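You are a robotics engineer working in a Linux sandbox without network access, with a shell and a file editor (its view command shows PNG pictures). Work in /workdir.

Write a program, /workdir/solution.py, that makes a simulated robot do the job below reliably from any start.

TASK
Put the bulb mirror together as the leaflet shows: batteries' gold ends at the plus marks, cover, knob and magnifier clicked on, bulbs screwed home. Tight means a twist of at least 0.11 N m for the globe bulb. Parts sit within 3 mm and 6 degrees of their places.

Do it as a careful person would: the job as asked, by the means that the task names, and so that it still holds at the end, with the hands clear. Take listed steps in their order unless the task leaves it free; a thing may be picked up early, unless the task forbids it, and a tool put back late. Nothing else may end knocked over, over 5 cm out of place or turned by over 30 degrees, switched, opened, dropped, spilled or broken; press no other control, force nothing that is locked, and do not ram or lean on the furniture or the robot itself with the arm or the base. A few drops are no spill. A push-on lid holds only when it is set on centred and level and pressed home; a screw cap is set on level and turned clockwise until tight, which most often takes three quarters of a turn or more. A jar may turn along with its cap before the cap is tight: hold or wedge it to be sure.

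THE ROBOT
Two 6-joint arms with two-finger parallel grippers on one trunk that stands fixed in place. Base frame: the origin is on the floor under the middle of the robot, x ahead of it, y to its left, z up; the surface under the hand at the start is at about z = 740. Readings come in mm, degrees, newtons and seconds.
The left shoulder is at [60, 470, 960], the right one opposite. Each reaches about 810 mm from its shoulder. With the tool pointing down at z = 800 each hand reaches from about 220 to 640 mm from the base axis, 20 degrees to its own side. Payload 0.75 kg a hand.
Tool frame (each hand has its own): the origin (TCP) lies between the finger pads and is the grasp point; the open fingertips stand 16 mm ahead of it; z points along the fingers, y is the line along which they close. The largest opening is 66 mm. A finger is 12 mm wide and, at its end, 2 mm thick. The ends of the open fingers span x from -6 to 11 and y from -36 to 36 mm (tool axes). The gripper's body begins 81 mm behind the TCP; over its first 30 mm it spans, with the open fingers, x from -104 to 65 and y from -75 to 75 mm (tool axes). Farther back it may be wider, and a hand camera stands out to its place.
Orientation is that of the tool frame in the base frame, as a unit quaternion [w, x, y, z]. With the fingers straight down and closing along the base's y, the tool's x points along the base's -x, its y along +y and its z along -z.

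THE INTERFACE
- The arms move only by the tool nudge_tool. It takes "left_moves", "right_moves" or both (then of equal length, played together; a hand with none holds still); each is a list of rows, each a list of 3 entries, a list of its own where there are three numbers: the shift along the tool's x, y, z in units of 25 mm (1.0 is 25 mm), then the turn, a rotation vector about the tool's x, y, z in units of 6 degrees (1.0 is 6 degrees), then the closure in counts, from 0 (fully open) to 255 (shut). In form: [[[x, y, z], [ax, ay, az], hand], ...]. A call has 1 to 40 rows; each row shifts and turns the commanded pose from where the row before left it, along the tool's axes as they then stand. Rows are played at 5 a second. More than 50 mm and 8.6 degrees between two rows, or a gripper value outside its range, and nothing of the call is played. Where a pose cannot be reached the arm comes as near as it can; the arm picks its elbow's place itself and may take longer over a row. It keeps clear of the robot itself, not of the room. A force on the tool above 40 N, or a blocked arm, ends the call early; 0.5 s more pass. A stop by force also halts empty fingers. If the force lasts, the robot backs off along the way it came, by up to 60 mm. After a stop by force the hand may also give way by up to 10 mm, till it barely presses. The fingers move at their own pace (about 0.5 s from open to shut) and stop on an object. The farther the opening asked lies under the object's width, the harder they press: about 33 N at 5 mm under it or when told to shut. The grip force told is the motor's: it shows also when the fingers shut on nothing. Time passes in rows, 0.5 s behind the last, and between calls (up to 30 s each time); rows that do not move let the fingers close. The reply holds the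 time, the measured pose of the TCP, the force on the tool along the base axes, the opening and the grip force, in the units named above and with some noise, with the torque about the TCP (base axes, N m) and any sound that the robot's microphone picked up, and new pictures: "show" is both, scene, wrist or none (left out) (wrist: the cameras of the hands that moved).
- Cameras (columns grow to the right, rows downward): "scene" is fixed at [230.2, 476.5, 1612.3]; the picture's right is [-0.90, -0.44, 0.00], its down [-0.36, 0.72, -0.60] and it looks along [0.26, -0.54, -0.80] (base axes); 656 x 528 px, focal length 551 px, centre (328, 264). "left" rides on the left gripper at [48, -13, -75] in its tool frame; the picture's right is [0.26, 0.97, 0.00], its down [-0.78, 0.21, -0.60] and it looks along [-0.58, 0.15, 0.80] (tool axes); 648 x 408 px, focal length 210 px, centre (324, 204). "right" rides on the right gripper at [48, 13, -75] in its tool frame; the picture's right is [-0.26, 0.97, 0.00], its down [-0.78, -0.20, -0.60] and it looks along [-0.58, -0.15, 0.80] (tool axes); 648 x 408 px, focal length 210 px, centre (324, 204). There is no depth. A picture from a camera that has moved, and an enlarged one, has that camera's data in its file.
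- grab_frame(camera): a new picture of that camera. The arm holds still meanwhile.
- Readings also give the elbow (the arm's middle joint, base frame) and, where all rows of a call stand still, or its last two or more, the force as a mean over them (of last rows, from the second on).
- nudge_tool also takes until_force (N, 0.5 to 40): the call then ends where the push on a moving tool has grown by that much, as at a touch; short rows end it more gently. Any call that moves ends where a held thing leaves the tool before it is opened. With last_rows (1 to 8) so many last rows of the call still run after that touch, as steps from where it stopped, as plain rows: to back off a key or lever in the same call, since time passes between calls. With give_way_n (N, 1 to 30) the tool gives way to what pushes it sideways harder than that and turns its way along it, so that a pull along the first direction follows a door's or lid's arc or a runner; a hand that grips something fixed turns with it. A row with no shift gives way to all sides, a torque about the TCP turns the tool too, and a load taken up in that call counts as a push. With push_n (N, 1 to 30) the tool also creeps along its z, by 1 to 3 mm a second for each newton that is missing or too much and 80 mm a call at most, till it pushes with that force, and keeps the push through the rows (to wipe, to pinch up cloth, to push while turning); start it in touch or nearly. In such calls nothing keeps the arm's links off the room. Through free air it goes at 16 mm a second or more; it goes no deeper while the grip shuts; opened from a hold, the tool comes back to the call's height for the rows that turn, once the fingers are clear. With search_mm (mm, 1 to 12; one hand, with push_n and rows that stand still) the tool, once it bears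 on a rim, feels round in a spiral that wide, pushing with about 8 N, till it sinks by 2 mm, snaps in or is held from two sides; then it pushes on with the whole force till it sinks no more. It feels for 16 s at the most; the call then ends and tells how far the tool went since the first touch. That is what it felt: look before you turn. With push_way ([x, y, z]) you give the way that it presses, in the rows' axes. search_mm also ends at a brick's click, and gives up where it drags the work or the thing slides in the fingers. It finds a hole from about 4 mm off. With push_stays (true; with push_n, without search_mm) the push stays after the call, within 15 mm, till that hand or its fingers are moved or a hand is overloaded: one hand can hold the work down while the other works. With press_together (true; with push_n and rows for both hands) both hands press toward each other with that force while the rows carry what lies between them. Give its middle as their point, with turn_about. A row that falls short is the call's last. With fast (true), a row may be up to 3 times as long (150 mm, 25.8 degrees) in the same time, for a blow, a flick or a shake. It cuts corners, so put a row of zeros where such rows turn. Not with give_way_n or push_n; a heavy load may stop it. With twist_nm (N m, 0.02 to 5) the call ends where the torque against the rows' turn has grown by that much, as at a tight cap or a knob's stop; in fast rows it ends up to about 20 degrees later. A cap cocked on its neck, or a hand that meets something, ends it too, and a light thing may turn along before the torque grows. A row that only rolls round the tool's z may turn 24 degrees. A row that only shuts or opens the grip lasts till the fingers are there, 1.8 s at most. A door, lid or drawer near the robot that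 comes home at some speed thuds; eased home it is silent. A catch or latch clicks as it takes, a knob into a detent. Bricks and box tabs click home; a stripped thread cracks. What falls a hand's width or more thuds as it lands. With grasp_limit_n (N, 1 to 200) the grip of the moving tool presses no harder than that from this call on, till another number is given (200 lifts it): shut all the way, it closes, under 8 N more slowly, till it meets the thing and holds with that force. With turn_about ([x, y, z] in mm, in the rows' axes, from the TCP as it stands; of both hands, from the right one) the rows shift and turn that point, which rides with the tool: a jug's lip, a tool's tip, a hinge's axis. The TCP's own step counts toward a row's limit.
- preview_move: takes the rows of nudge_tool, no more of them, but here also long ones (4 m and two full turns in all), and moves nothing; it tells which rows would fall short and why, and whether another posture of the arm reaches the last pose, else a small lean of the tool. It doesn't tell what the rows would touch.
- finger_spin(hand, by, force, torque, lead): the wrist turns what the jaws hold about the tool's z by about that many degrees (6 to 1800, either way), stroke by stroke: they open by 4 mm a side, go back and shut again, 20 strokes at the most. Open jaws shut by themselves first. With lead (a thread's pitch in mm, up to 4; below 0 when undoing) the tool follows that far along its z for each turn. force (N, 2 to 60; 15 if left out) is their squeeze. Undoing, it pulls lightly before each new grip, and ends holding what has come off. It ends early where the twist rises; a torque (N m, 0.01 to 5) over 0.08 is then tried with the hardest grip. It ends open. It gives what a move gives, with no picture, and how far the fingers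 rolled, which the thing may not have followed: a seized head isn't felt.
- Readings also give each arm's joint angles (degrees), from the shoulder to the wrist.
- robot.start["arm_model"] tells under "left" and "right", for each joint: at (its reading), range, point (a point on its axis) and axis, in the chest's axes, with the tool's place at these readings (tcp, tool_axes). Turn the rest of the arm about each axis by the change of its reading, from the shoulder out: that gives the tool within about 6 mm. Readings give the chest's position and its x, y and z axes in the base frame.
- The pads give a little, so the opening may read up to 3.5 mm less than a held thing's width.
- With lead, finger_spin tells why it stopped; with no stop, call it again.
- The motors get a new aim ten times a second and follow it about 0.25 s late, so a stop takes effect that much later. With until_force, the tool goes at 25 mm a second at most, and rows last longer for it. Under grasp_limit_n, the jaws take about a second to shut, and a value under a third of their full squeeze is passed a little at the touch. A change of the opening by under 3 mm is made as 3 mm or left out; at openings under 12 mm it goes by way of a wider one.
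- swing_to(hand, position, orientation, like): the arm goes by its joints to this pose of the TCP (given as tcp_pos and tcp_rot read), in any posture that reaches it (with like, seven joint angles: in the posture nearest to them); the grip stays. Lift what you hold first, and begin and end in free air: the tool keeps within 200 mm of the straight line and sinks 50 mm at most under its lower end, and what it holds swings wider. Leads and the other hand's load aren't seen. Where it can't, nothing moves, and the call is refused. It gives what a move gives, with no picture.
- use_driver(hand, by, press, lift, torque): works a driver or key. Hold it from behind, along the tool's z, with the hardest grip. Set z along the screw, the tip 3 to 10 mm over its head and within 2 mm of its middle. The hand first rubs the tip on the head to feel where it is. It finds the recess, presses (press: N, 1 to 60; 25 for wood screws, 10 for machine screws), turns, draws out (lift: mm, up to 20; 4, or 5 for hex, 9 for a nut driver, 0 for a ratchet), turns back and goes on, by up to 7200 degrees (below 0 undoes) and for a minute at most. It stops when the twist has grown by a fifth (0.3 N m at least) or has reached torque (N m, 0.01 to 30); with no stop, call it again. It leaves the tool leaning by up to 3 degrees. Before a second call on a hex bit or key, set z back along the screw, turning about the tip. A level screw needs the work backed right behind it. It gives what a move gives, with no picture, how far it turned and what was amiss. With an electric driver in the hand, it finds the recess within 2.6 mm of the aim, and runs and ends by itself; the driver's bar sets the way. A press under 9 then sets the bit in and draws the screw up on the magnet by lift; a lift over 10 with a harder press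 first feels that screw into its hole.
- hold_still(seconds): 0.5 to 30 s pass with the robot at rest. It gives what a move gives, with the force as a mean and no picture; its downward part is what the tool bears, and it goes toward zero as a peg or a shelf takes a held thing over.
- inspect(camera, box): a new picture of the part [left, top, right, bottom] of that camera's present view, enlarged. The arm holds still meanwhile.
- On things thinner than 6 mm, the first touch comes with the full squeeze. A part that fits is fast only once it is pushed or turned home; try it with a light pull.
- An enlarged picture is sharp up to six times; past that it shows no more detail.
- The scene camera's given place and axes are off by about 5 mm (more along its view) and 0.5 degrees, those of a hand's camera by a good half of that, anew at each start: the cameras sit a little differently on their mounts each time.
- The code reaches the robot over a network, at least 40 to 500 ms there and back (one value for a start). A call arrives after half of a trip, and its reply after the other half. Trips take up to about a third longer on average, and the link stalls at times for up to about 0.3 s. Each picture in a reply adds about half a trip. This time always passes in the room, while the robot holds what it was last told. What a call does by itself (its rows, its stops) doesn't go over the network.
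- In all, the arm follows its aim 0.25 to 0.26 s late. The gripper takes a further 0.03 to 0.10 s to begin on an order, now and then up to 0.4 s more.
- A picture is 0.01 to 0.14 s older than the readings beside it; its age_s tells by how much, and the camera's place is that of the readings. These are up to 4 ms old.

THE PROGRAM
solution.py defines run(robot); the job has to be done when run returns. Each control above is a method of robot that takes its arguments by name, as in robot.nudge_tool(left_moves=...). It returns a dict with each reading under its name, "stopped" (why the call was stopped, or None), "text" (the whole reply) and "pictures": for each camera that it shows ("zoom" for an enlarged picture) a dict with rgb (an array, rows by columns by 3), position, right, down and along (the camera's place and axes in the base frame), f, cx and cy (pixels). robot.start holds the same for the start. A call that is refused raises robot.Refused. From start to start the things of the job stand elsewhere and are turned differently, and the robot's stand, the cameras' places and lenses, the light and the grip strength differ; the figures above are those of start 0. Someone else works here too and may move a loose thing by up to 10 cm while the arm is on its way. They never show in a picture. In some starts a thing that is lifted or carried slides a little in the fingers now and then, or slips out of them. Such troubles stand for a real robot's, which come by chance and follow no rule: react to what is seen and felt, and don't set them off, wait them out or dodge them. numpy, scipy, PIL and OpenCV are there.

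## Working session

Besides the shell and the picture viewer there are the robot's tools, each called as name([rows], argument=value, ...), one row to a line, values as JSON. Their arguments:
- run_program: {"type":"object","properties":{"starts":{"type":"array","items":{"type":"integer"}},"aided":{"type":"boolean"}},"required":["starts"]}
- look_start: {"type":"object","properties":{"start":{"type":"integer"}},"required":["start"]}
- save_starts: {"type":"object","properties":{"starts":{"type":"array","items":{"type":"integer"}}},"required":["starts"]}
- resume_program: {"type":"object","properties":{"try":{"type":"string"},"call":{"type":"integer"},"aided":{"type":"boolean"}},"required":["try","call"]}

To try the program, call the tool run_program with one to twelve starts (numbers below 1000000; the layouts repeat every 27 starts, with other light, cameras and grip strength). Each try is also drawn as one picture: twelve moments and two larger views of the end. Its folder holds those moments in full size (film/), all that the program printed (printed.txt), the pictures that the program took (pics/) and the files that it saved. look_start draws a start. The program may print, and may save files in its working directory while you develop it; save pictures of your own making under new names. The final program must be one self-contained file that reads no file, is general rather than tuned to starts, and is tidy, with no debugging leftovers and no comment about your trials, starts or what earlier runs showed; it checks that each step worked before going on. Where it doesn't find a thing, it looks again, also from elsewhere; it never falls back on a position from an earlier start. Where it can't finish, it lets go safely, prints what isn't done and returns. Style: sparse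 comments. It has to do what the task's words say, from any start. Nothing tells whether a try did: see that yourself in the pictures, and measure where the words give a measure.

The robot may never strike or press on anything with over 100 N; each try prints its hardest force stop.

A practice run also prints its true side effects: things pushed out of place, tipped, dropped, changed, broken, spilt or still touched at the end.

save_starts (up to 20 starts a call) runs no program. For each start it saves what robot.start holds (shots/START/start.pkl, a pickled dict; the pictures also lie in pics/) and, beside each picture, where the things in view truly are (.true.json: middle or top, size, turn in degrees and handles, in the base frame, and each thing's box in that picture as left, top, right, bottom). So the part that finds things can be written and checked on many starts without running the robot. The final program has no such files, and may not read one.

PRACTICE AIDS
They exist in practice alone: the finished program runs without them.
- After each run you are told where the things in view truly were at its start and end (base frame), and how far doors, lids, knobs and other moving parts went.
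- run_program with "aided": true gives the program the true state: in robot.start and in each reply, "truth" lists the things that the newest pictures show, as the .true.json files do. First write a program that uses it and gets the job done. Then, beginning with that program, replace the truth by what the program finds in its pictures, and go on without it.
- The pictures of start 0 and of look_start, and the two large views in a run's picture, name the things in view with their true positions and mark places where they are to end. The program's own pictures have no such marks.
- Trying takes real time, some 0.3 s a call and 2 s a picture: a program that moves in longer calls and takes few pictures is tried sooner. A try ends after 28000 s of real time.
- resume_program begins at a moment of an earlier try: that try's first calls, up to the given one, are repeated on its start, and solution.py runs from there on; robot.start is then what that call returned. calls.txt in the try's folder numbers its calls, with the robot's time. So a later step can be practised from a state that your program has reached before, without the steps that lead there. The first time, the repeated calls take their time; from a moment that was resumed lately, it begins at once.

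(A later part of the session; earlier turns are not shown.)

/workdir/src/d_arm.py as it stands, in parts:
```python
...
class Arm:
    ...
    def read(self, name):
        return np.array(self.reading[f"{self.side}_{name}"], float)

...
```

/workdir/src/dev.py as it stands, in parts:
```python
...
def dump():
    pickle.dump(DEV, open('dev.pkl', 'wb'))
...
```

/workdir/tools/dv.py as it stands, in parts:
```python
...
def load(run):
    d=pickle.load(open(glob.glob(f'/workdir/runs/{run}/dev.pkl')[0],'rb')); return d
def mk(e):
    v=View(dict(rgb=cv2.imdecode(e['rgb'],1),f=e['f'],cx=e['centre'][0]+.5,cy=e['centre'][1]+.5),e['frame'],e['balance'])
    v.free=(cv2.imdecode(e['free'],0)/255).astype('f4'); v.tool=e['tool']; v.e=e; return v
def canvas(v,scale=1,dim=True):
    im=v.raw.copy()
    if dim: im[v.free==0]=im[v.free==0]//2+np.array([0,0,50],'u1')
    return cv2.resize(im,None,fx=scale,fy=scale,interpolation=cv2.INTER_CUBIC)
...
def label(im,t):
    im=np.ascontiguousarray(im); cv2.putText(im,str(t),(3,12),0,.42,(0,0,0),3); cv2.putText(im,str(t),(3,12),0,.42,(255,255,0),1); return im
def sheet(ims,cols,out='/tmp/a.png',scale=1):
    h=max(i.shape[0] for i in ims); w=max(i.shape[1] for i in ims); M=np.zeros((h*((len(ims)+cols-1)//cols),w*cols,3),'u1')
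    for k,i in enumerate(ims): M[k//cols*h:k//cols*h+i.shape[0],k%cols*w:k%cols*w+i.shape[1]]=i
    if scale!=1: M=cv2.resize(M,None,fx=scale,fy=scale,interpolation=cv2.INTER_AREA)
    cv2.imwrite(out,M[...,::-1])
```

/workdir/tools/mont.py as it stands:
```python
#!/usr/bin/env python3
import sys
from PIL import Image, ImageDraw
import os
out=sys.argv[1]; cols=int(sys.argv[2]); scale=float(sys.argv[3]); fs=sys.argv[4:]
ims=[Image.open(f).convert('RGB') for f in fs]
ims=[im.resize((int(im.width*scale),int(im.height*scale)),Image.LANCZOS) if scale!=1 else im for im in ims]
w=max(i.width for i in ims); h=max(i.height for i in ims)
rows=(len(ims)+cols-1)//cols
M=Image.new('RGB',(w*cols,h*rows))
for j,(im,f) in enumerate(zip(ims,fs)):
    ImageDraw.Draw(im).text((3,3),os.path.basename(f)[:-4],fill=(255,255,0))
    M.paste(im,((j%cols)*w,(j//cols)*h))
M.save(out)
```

View /tmp/a.png

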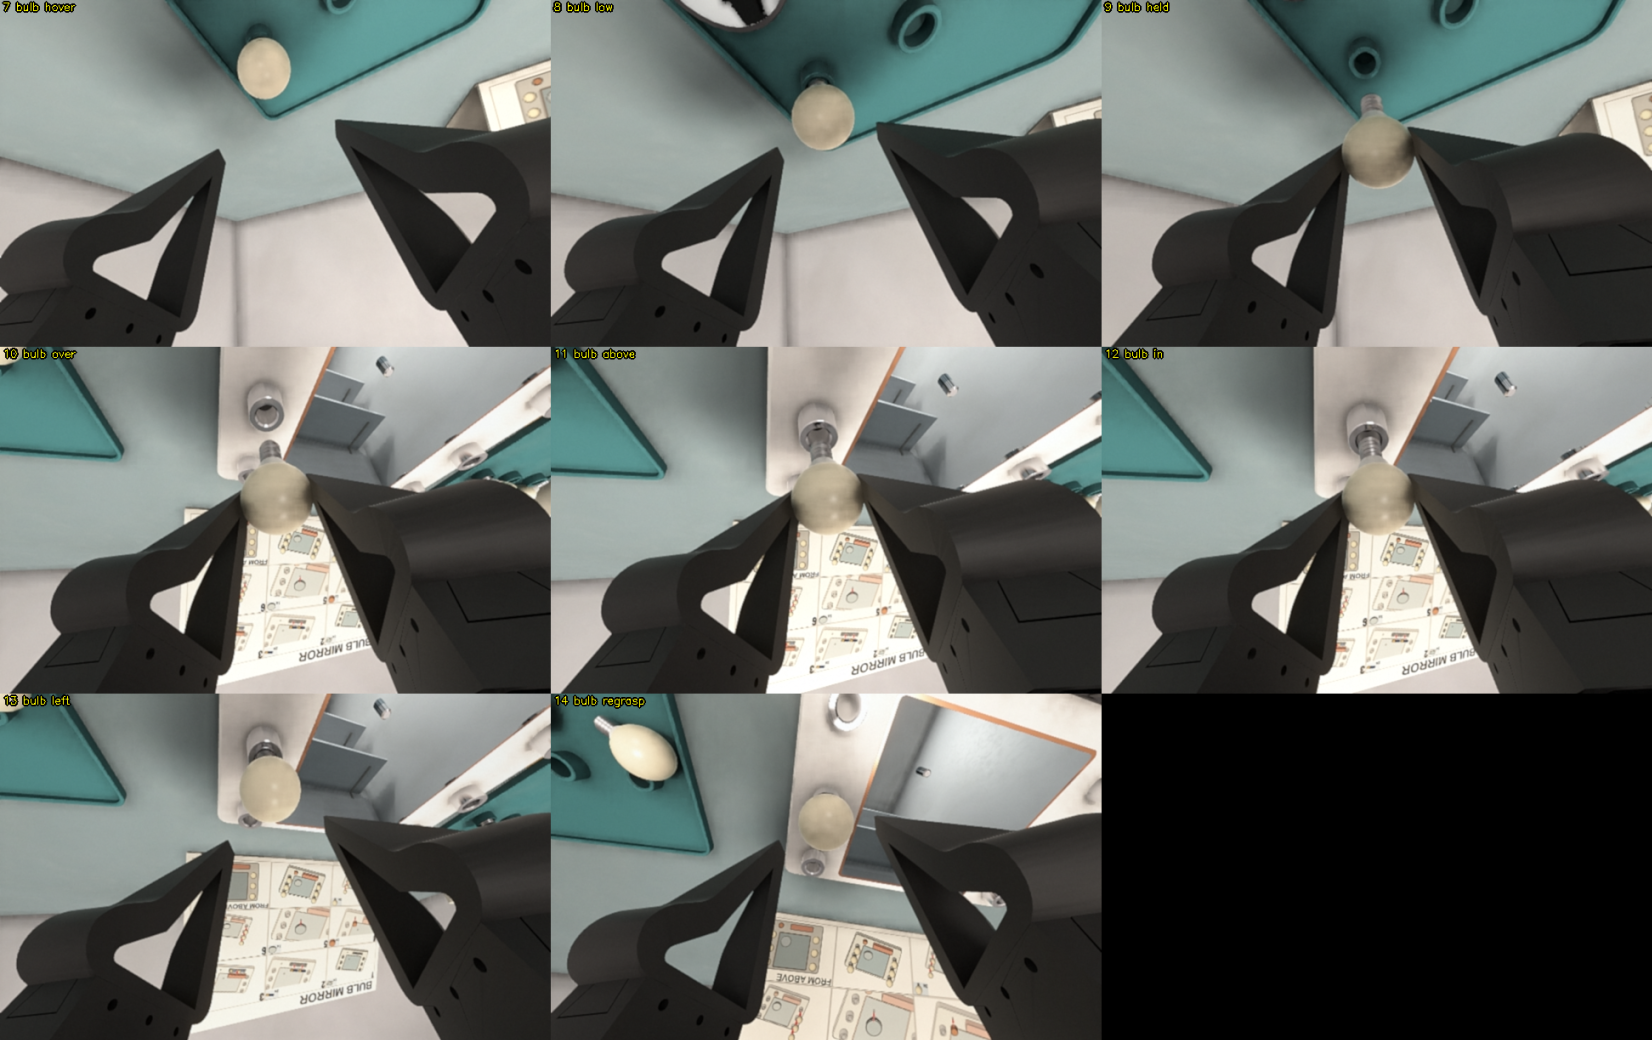

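View /tmp/b.png

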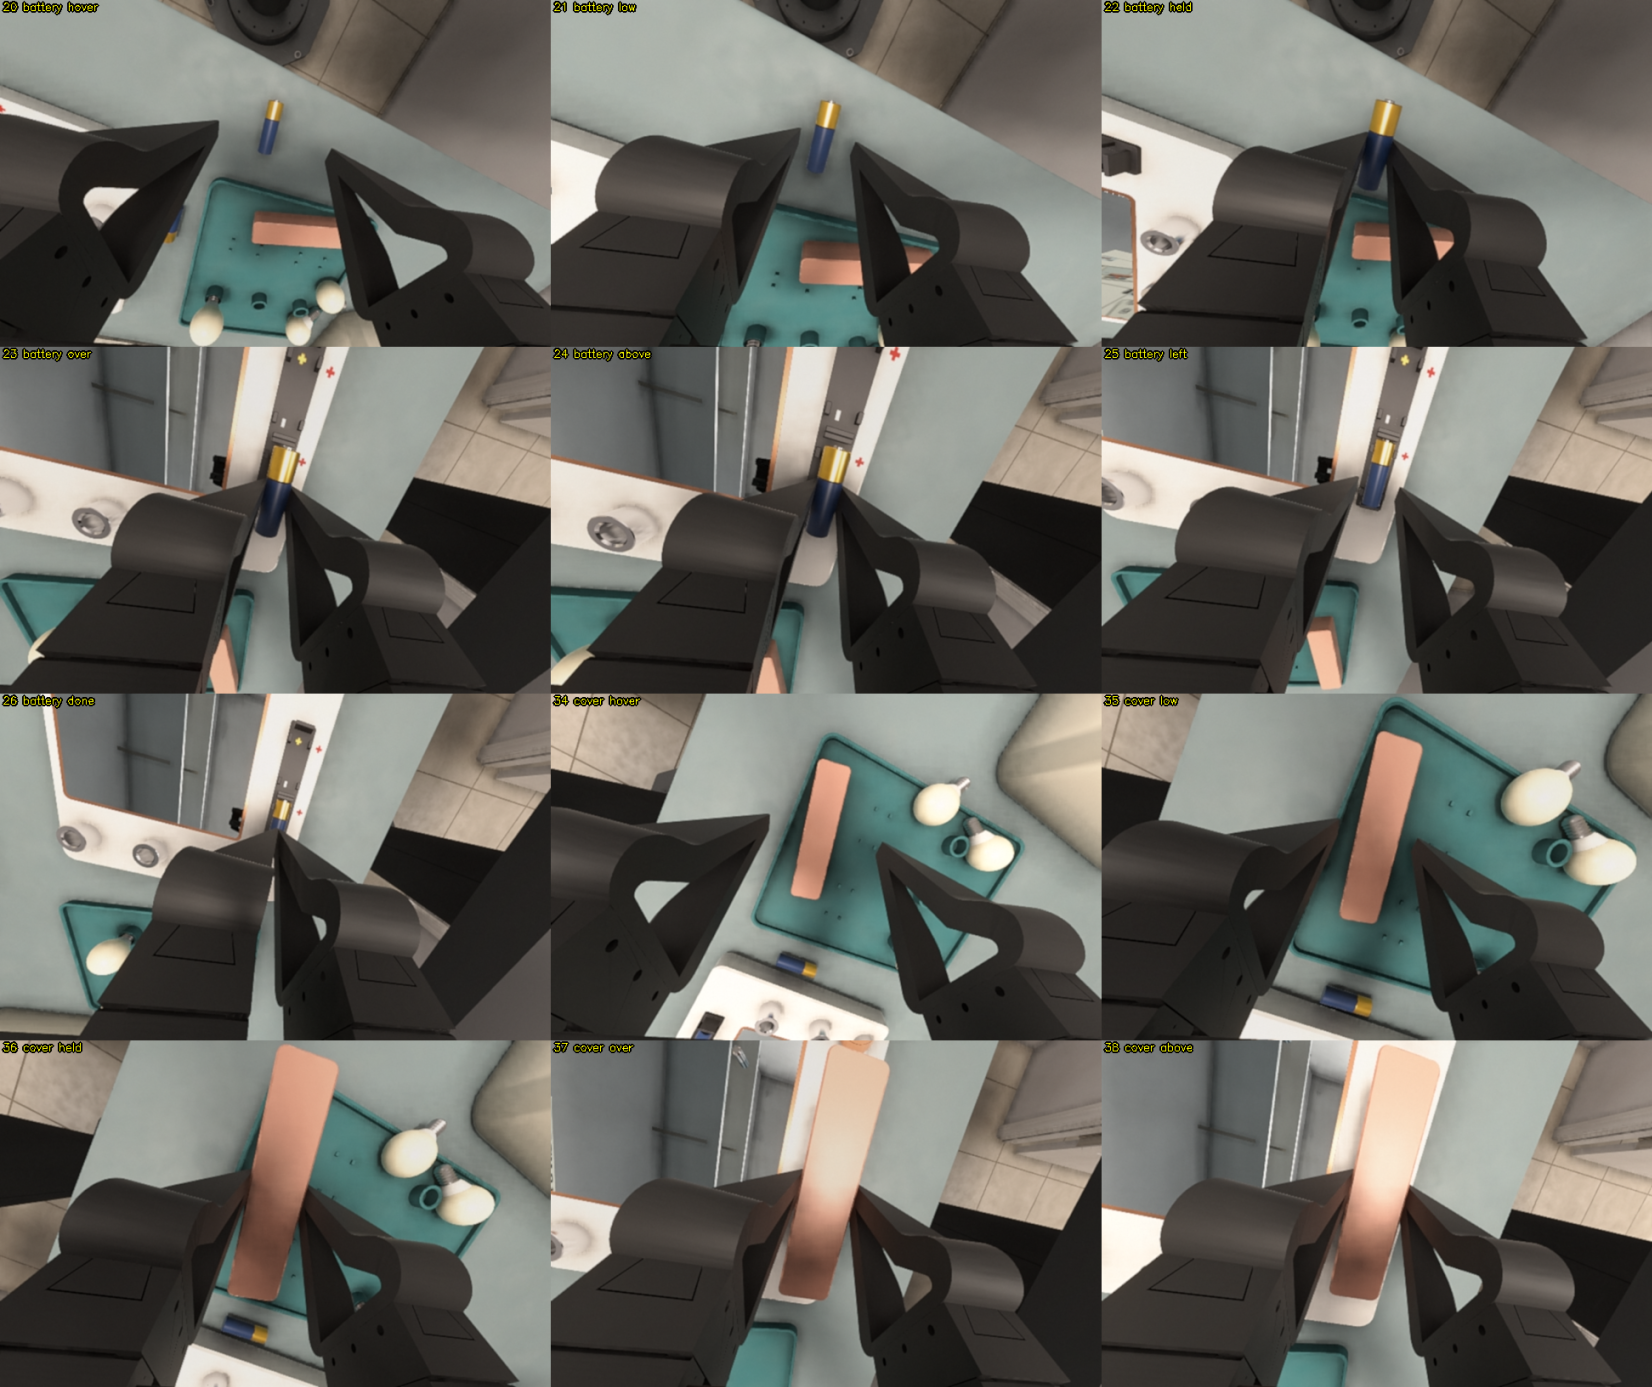

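```bash
cd /workdir && ls runs/015_start0 && cat runs/015_start0/printed.txt | head -20; cat > /tmp/v1.py <<'E'
exec(open('/workdir/tools/dv.py').read())
ims=[]
for k in range(27):
    s=pickle.load(open(f'/workdir/shots/{k}/start.pkl','rb'))
    ims.append(label(cv2.resize(s['pictures']['scene']['rgb'][:, :560],None,fx=.58,fy=.58,interpolation=cv2.INTER_AREA),k))
sheet(ims,6,'/tmp/a.png')
d=load('015_start0'); ims=[]
for i,p in ((9,None),(10,None),(11,None),(12,None),(13,None),(14,None),(16,None),(19,None)):
    v=mk(d['views'][i]); im=canvas(v,dim=False)
    ims.append(label(cv2.resize(im[30:230,240:400],None,fx=2.6,fy=2.6,interpolation=cv2.INTER_CUBIC),d['views'][i]['tag']))
sheet(ims,4,'/tmp/b.png')
E
python /tmp/v1.py
```

```text
calls.txt
dev.pkl
film
film.png
log.txt
pics
printed.txt
solution.py
```

View /tmp/a.png

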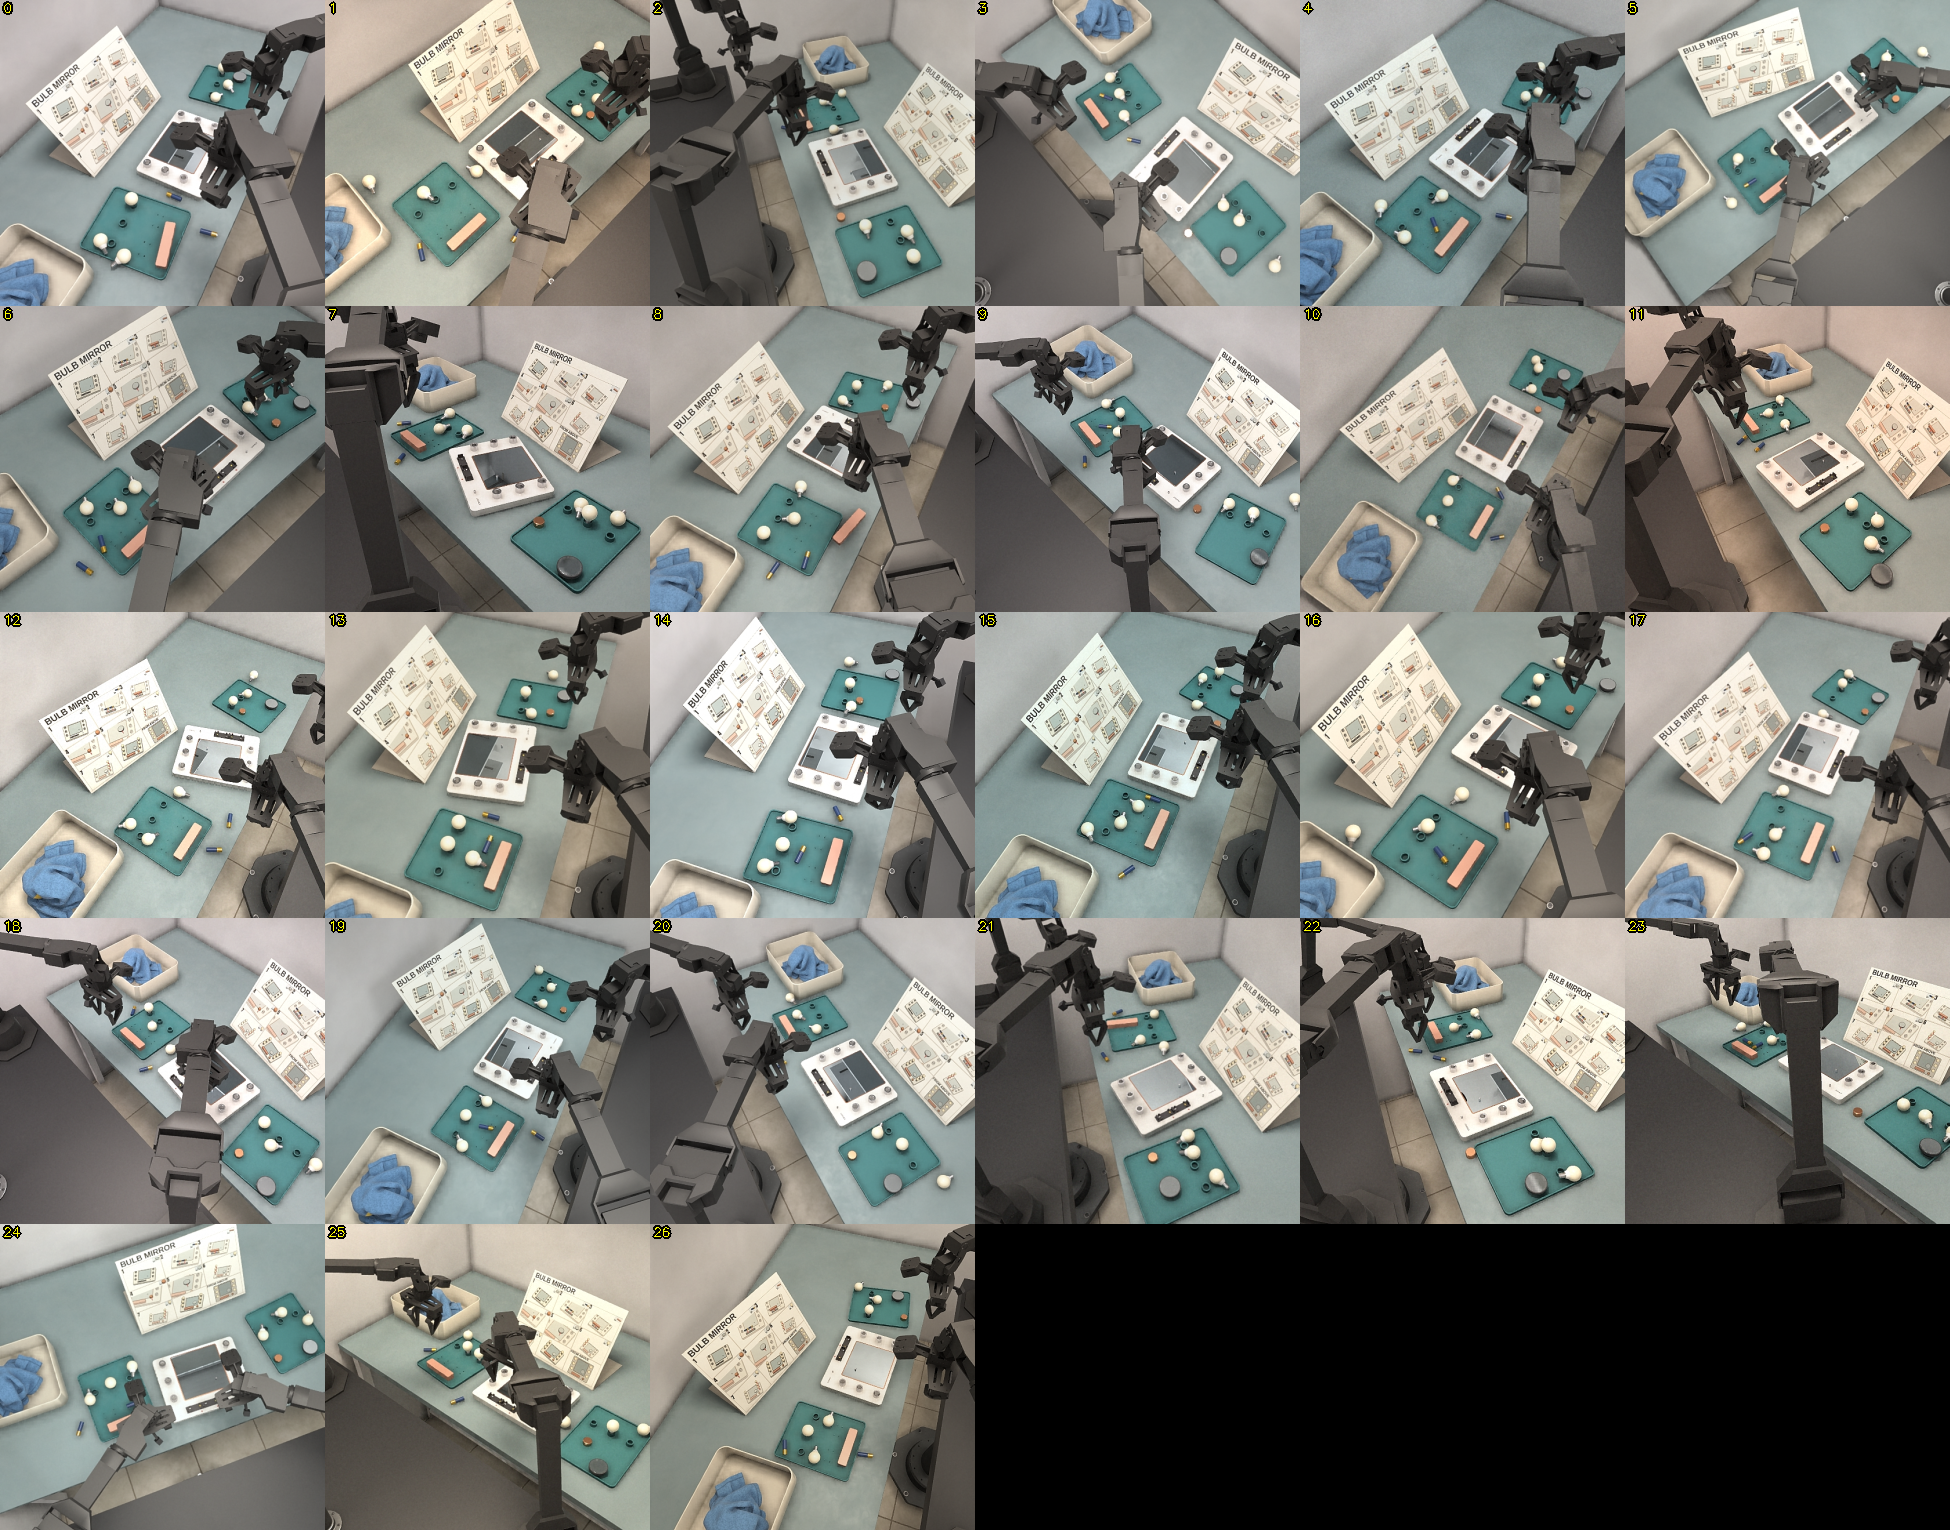

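View /tmp/b.png

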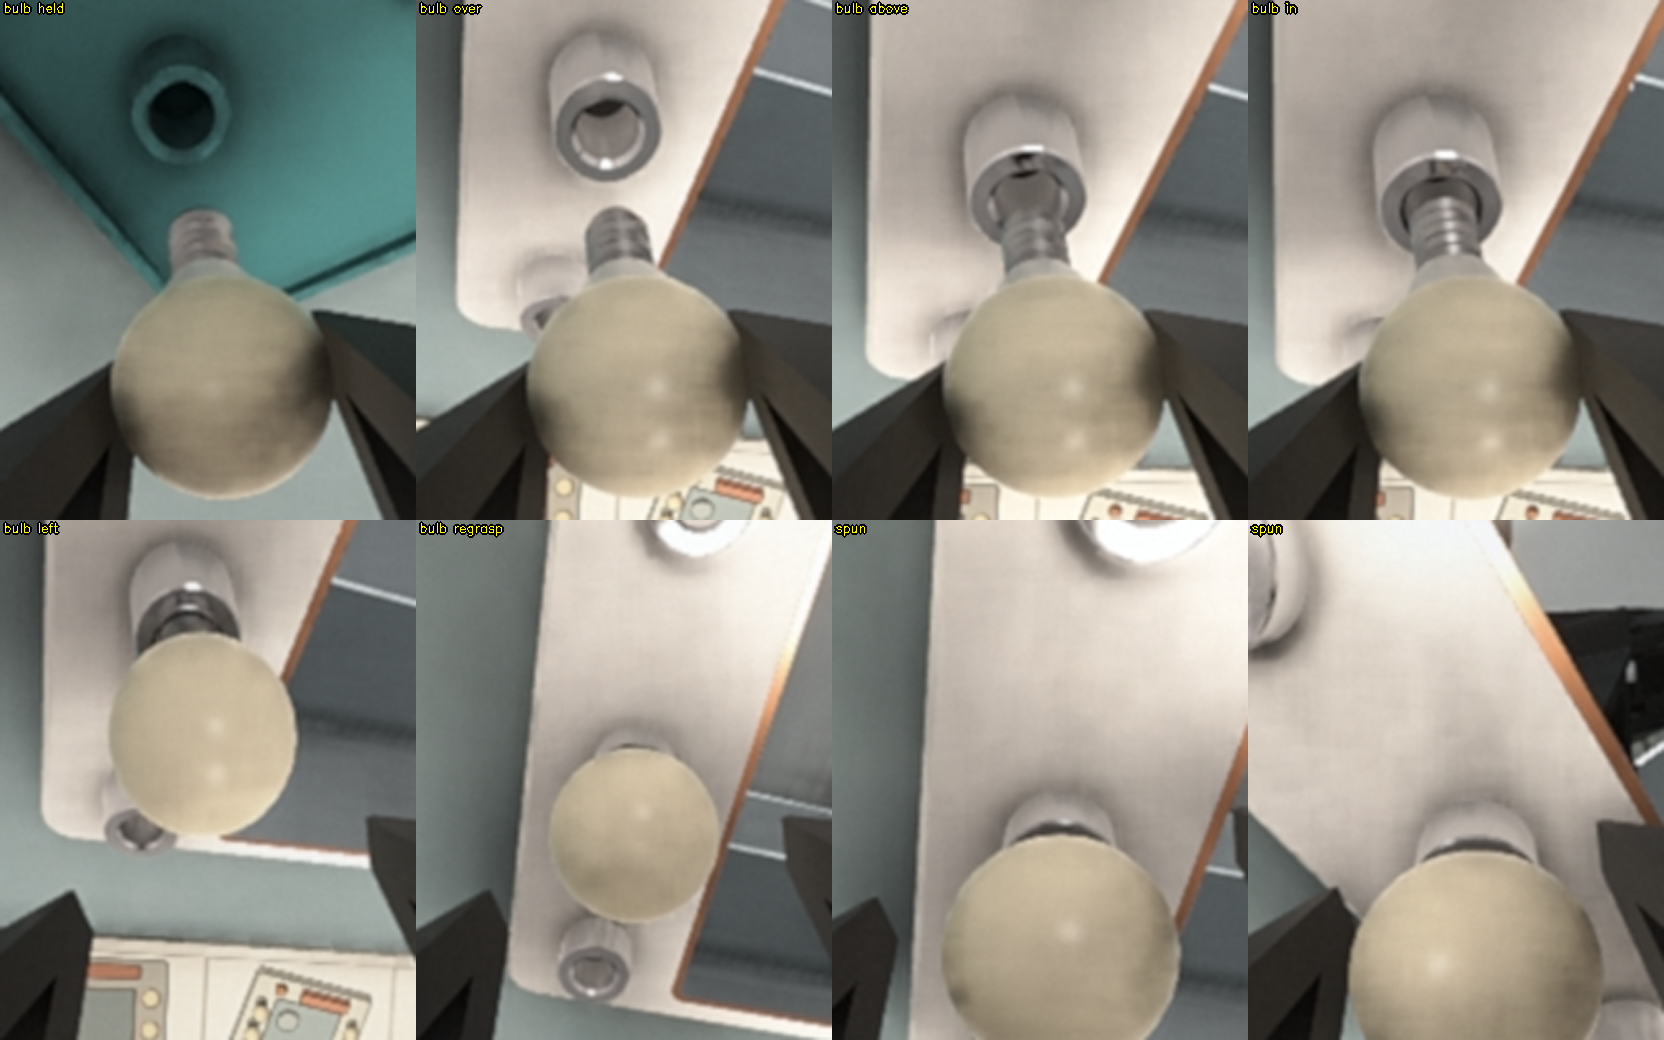

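```bash
cd /workdir && cat > /tmp/v1.py <<'E'
exec(open('/workdir/tools/dv.py').read())
import json
names=set()
L={}
for k in range(27):
    T={}
    for c in ('scene','left','right'):
        j=json.load(open(f'/workdir/shots/{k}/pics/000_{c}.true.json')); j=j if isinstance(j,list) else j['things']
        for t in j: T[(t['name'],tuple(t['centre']))]=t; names.add(t['name'])
    L[k]=list(T.values())
pickle.dump(L,open('/workdir/tools/layouts.pkl','wb'))
print(names)
for k in (0,1,10,12,21):
    print(k,[(t['name'],t['centre'],t['size'],t['yaw']) for t in L[k] if t['name'] not in('battery','globe bulb','battery cover','dimmer knob','round magnifier')])
print([len(L[k]) for k in L])
for r in ('013_start0','013_start23','014_start0'):
    d=load(r); print(r,[(i,e['tag'],e['side'][0],round(e['f'])) for i,e in enumerate(d['views']) if e['tag']!='mirror'])
E
python /tmp/v1.py; tools/lg 015_start0 230 | grep -A12 regrasp | tail -22 | cut -c1-330; ls runs/00[3-5]*/pics | head -40
```

```text
{'globe bulb', 'bulb tray', 'bulb mirror', 'mirror leaflet', 'battery', 'round magnifier', 'battery cover', 'battery tray', 'dimmer knob'}
0 [('bulb mirror', [525.0, -100.0, 762.0], [300.0, 236.0, 44.0], -90.0), ('battery tray', [536.0, 213.0, 749.0], [210.0, 260.0, 19.0], -85.0)]
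1 [('bulb mirror', [523.0, -117.0, 762.0], [300.0, 236.0, 44.0], -88.0), ('battery tray', [536.0, 204.0, 749.0], [210.0, 260.0, 19.0], -88.0), ('bulb tray', [501.0, -413.0, 749.0], [210.0, 260.0, 19.0], -90.0)]
10 [('bulb mirror', [575.0, -100.0, 762.0], [300.0, 236.0, 44.0], -90.0), ('battery tray', [565.0, 215.0, 749.0], [210.0, 260.0, 19.0], -90.0), ('bulb tray', [542.0, -442.0, 749.0], [210.0, 260.0, 19.0], -89.0)]
12 [('bulb mirror', [549.0, -113.0, 762.0], [300.0, 236.0, 44.0], 18.0), ('battery tray', [570.0, 228.0, 749.0], [210.0, 260.0, 19.0], -92.0)]
21 [('bulb mirror', [504.0, -144.0, 762.0], [300.0, 236.0, 44.0], 13.0), ('battery tray', [505.0, 208.0, 749.0], [210.0, 260.0, 19.0], -92.0), ('bulb tray', [452.0, -426.0, 749.0], [210.0, 260.0, 19.0], -84.0)]
[13, 14, 14, 14, 14, 14, 15, 13, 13, 14, 14, 13, 13, 14, 13, 14, 14, 13, 14, 13, 14, 14, 13, 13, 13, 14, 13]
013_start0 [(7, 'survey', 'l', 210), (8, 'surveyzoom', 'l', 420), (15, 'survey', 'r', 210), (16, 'surveyzoom', 'r', 420), (17, 'scene', 's', 551), (18, 'scenezoom', 's', 879), (19, 'scenezoom', 's', 1380)]
013_start23 [(9, 'survey', 'l', 210), (10, 'surveyzoom', 'l', 420)]
014_start0 [(13, 'knob hover', 'r', 210), (14, 'knob low', 'r', 210), (15, 'knob held', 'r', 210), (16, 'knob over', 'r', 210), (18, 'knob above', 'r', 210), (20, 'knob pressed', 'r', 210), (21, 'knob left', 'r', 210), (22, 'magnifier hover', 'r', 210), (23, 'magnifier low', 'r', 210), (24, 'magnifier held', 'r', 210), (25, 'magnifier over', 'r', 210), (27, 'magnifier above', 'r', 210), (29, 'magnifier pressed', 'r', 210), (30, 'magnifier left', 'r', 210), (31, 'bulb hover', 'r', 210), (32, 'bulb low', 'r', 210), (33, 'bulb held', 'r', 210), (34, 'bulb over', 'r', 210), (36, 'bulb above', 'r', 210), (38, 'bulb pressed', 'r', 210), (39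, 'bulb left', 'r', 210), (40, 'bulb regrasp', 'r', 210), (41, 'spun', 'r', 210), (42, 'spun', 'r', 210), (43, 'spun', 'r', 210), (44, 'spun', 'r', 210), (45, 'spun', 'r', 210)]
[64 101.9] regrasp [-0.6 -0.3 -0.8] rot [-0.3 0.1 0.2] F [-3.3 -1.3 -1] w 54.2
[65 159.0] text: finger_spin fingers rolled: 360.0 | strokes: 4
[65 159.0] spin [0.8 2.3 -8.7] rot [-0.6 -0.2 1.8] F [1.7 0.0 1.5] w 66.1
[66 159.0] truth globe bulb [549.0, -218.0, 802.0] -46.0 0 [772.0, 833.0]
[67 196.0] text: finger_spin fingers rolled: 360.0 | strokes: 4
[67 196.0] spin [-2.2 -0.6 -10.5] rot [-0.9 0.3 -1.8] F [2.2 1.0 0.1] w 66.1
[68 196.0] truth globe bulb [549.0, -218.0, 800.0] -46.0 0 [769.0, 830.0]
[69 244.6] text: finger_spin fingers rolled: 331.0 | strokes: 6 | stopped: the twist at the wrist rose to the torque asked for
[69 244.6] spin [-2.9 -1.6 -20] rot [-1.1 -0.6 -45] F [0.7 0.3 0.1] w 50.2
[70 244.6] truth globe bulb [547.0, -219.0, 797.0] -42.0 0 [766.0, 827.0]
[71 258.4] text: finger_spin fingers rolled: 0.0 | strokes: 2 | stopped: the twist at the wrist rose to the torque asked for
[71 258.4] spin [-3.4 -1.5 -20.1] rot [-1.1 -0.6 -47.7] F [-0.6 -0.2 0.4] w 48.1
[72 258.4] truth globe bulb [547.0, -219.0, 797.0] -42.0 0 [766.0, 827.0]
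runs/003_start7/pics:
000_left.json
000_left.png
000_right.json
000_right.png
000_scene.json
000_scene.png
001_zoom.json
001_zoom.png

runs/004_start7/pics:
000_left.json
000_left.png
000_right.json
000_right.png
000_scene.json
000_scene.png
001_zoom.json
001_zoom.png
002_zoom.json
002_zoom.png
003_zoom.json
003_zoom.png
004_zoom.json
004_zoom.png
005_zoom.json
005_zoom.png
006_zoom.json
006_zoom.png
007_zoom.json
007_zoom.png
008_zoom.json
008_zoom.png
009_zoom.json
009_zoom.png
010_zoom.json
010_zoom.png
011_zoom.json
011_zoom.png
012_zoom.json
```

```bash
cd /workdir && python tools/mont.py /tmp/a.png 5 0.55 runs/004_start7/pics/0*zoom.png runs/005_start7/pics/*zoom.png 2>&1 | tail -1; python tools/mont.py /tmp/a.png 5 0.55 runs/004_start7/pics/0*zoom.png; cat > /tmp/v1.py <<'E'
exec(open('/workdir/tools/dv.py').read())
d=load('014_start0'); ims=[]
for i in (13,14,15,18,21,22,23,24,27,30):
    v=mk(d['views'][i]); im=canvas(v,dim=False)
    ims.append(label(cv2.resize(im[20:260,220:420],None,fx=1.7,fy=1.7,interpolation=cv2.INTER_CUBIC),d['views'][i]['tag']))
sheet(ims,5,'/tmp/b.png')
E
python /tmp/v1.py
```

```text
FileNotFoundError: [Errno 2] No such file or directory: 'runs/005_start7/pics/*zoom.png'
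```

View /tmp/a.png

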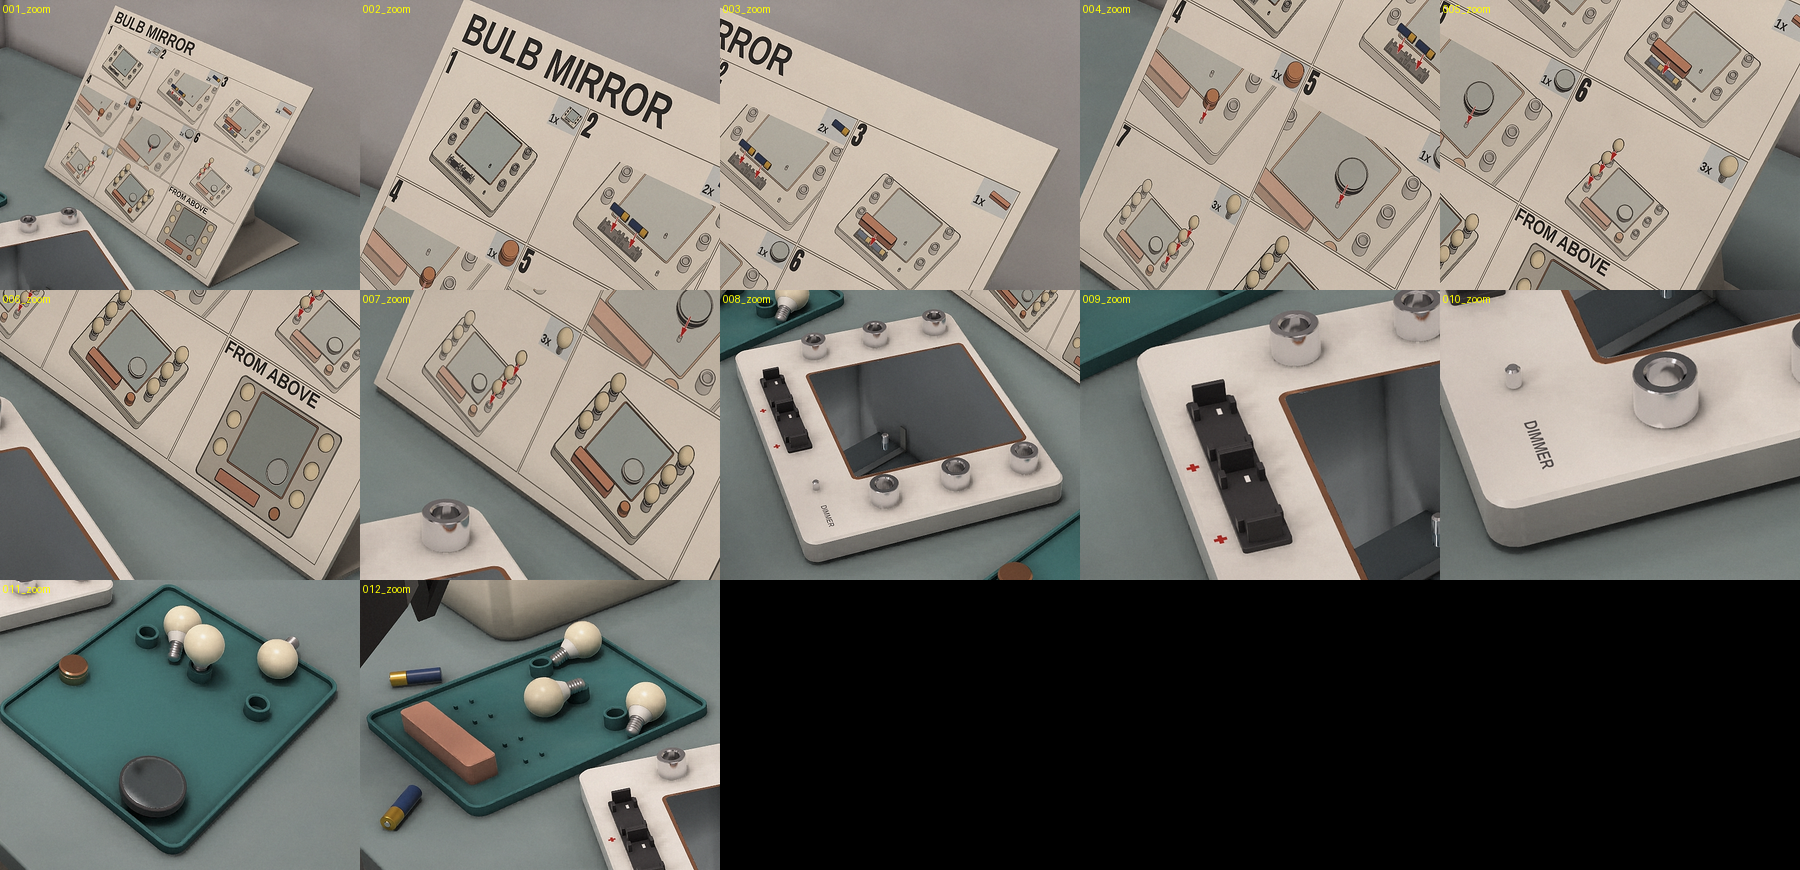

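View /tmp/b.png

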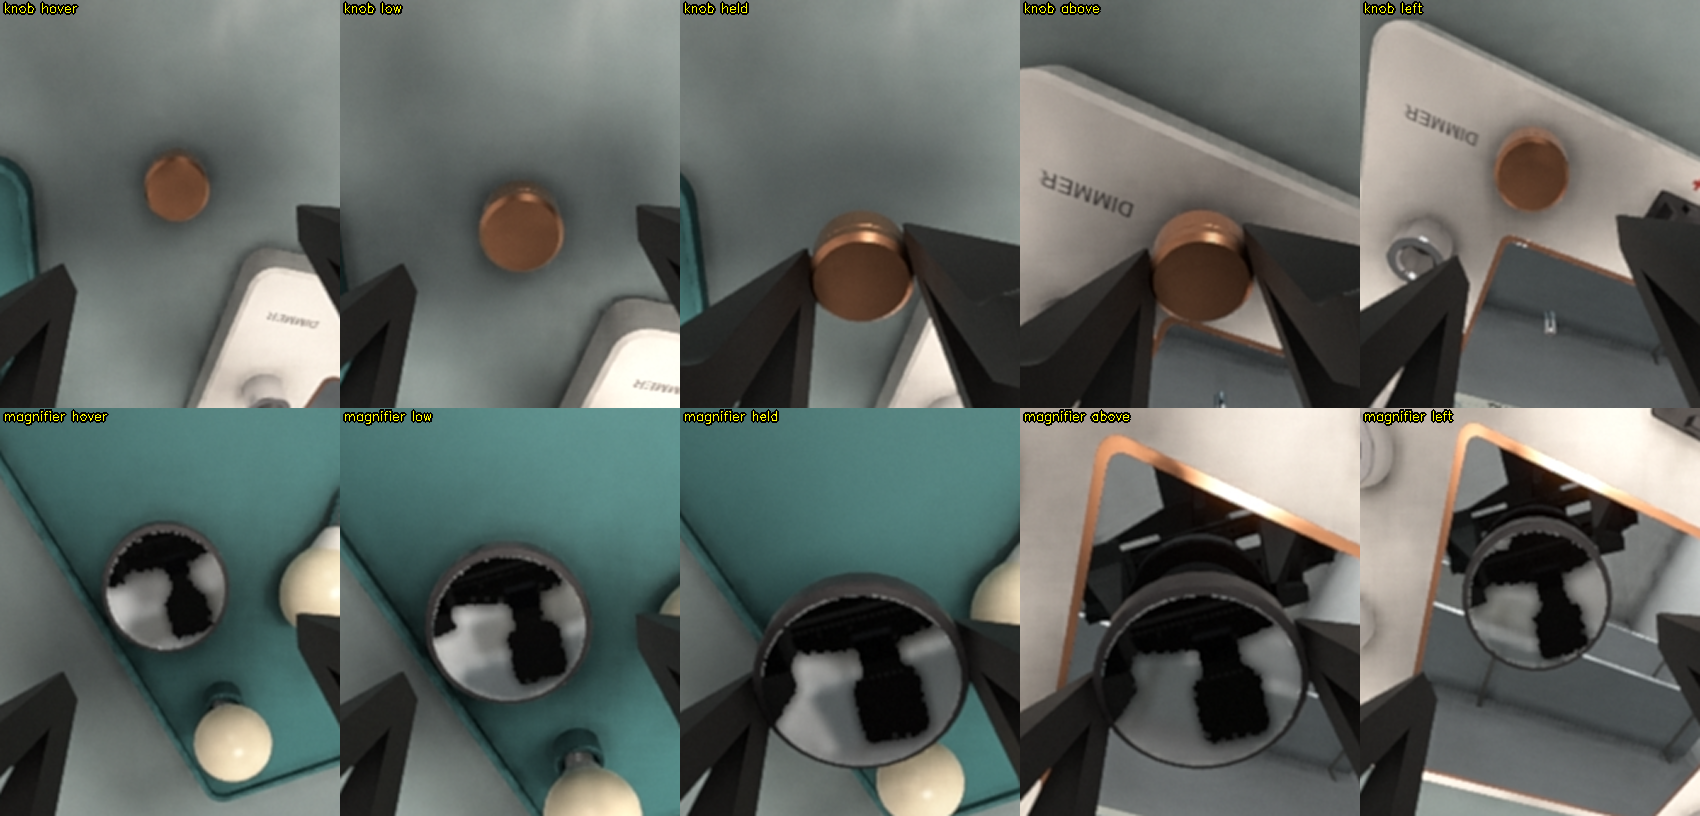

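```bash
cd /workdir && cat > /tmp/v1.py <<'E'
exec(open('/workdir/tools/dv.py').read())
from PIL import Image
a=np.array(Image.open('runs/004_start7/pics/011_zoom.png').convert('RGB')); b=np.array(Image.open('runs/004_start7/pics/012_zoom.png').convert('RGB')); c=np.array(Image.open('runs/004_start7/pics/009_zoom.png').convert('RGB'))
def cr(im,x,y,r): return cv2.resize(im[y-r:y+r,x-r:x+r],(420,420),interpolation=cv2.INTER_CUBIC)
g=lambda im:(255*(im/255.)**.75).astype('u1')
sheet([g(x) for x in [cr(a,133,162,45),cr(a,278,378,80),cr(a,350,115,80),cr(b,355,205,70),cr(b,515,230,70),cr(b,100,175,60),cr(b,75,415,55),cr(c,295,320,180)]],4,'/tmp/a.png')
E
python /tmp/v1.py
```

```text
(no output)
```

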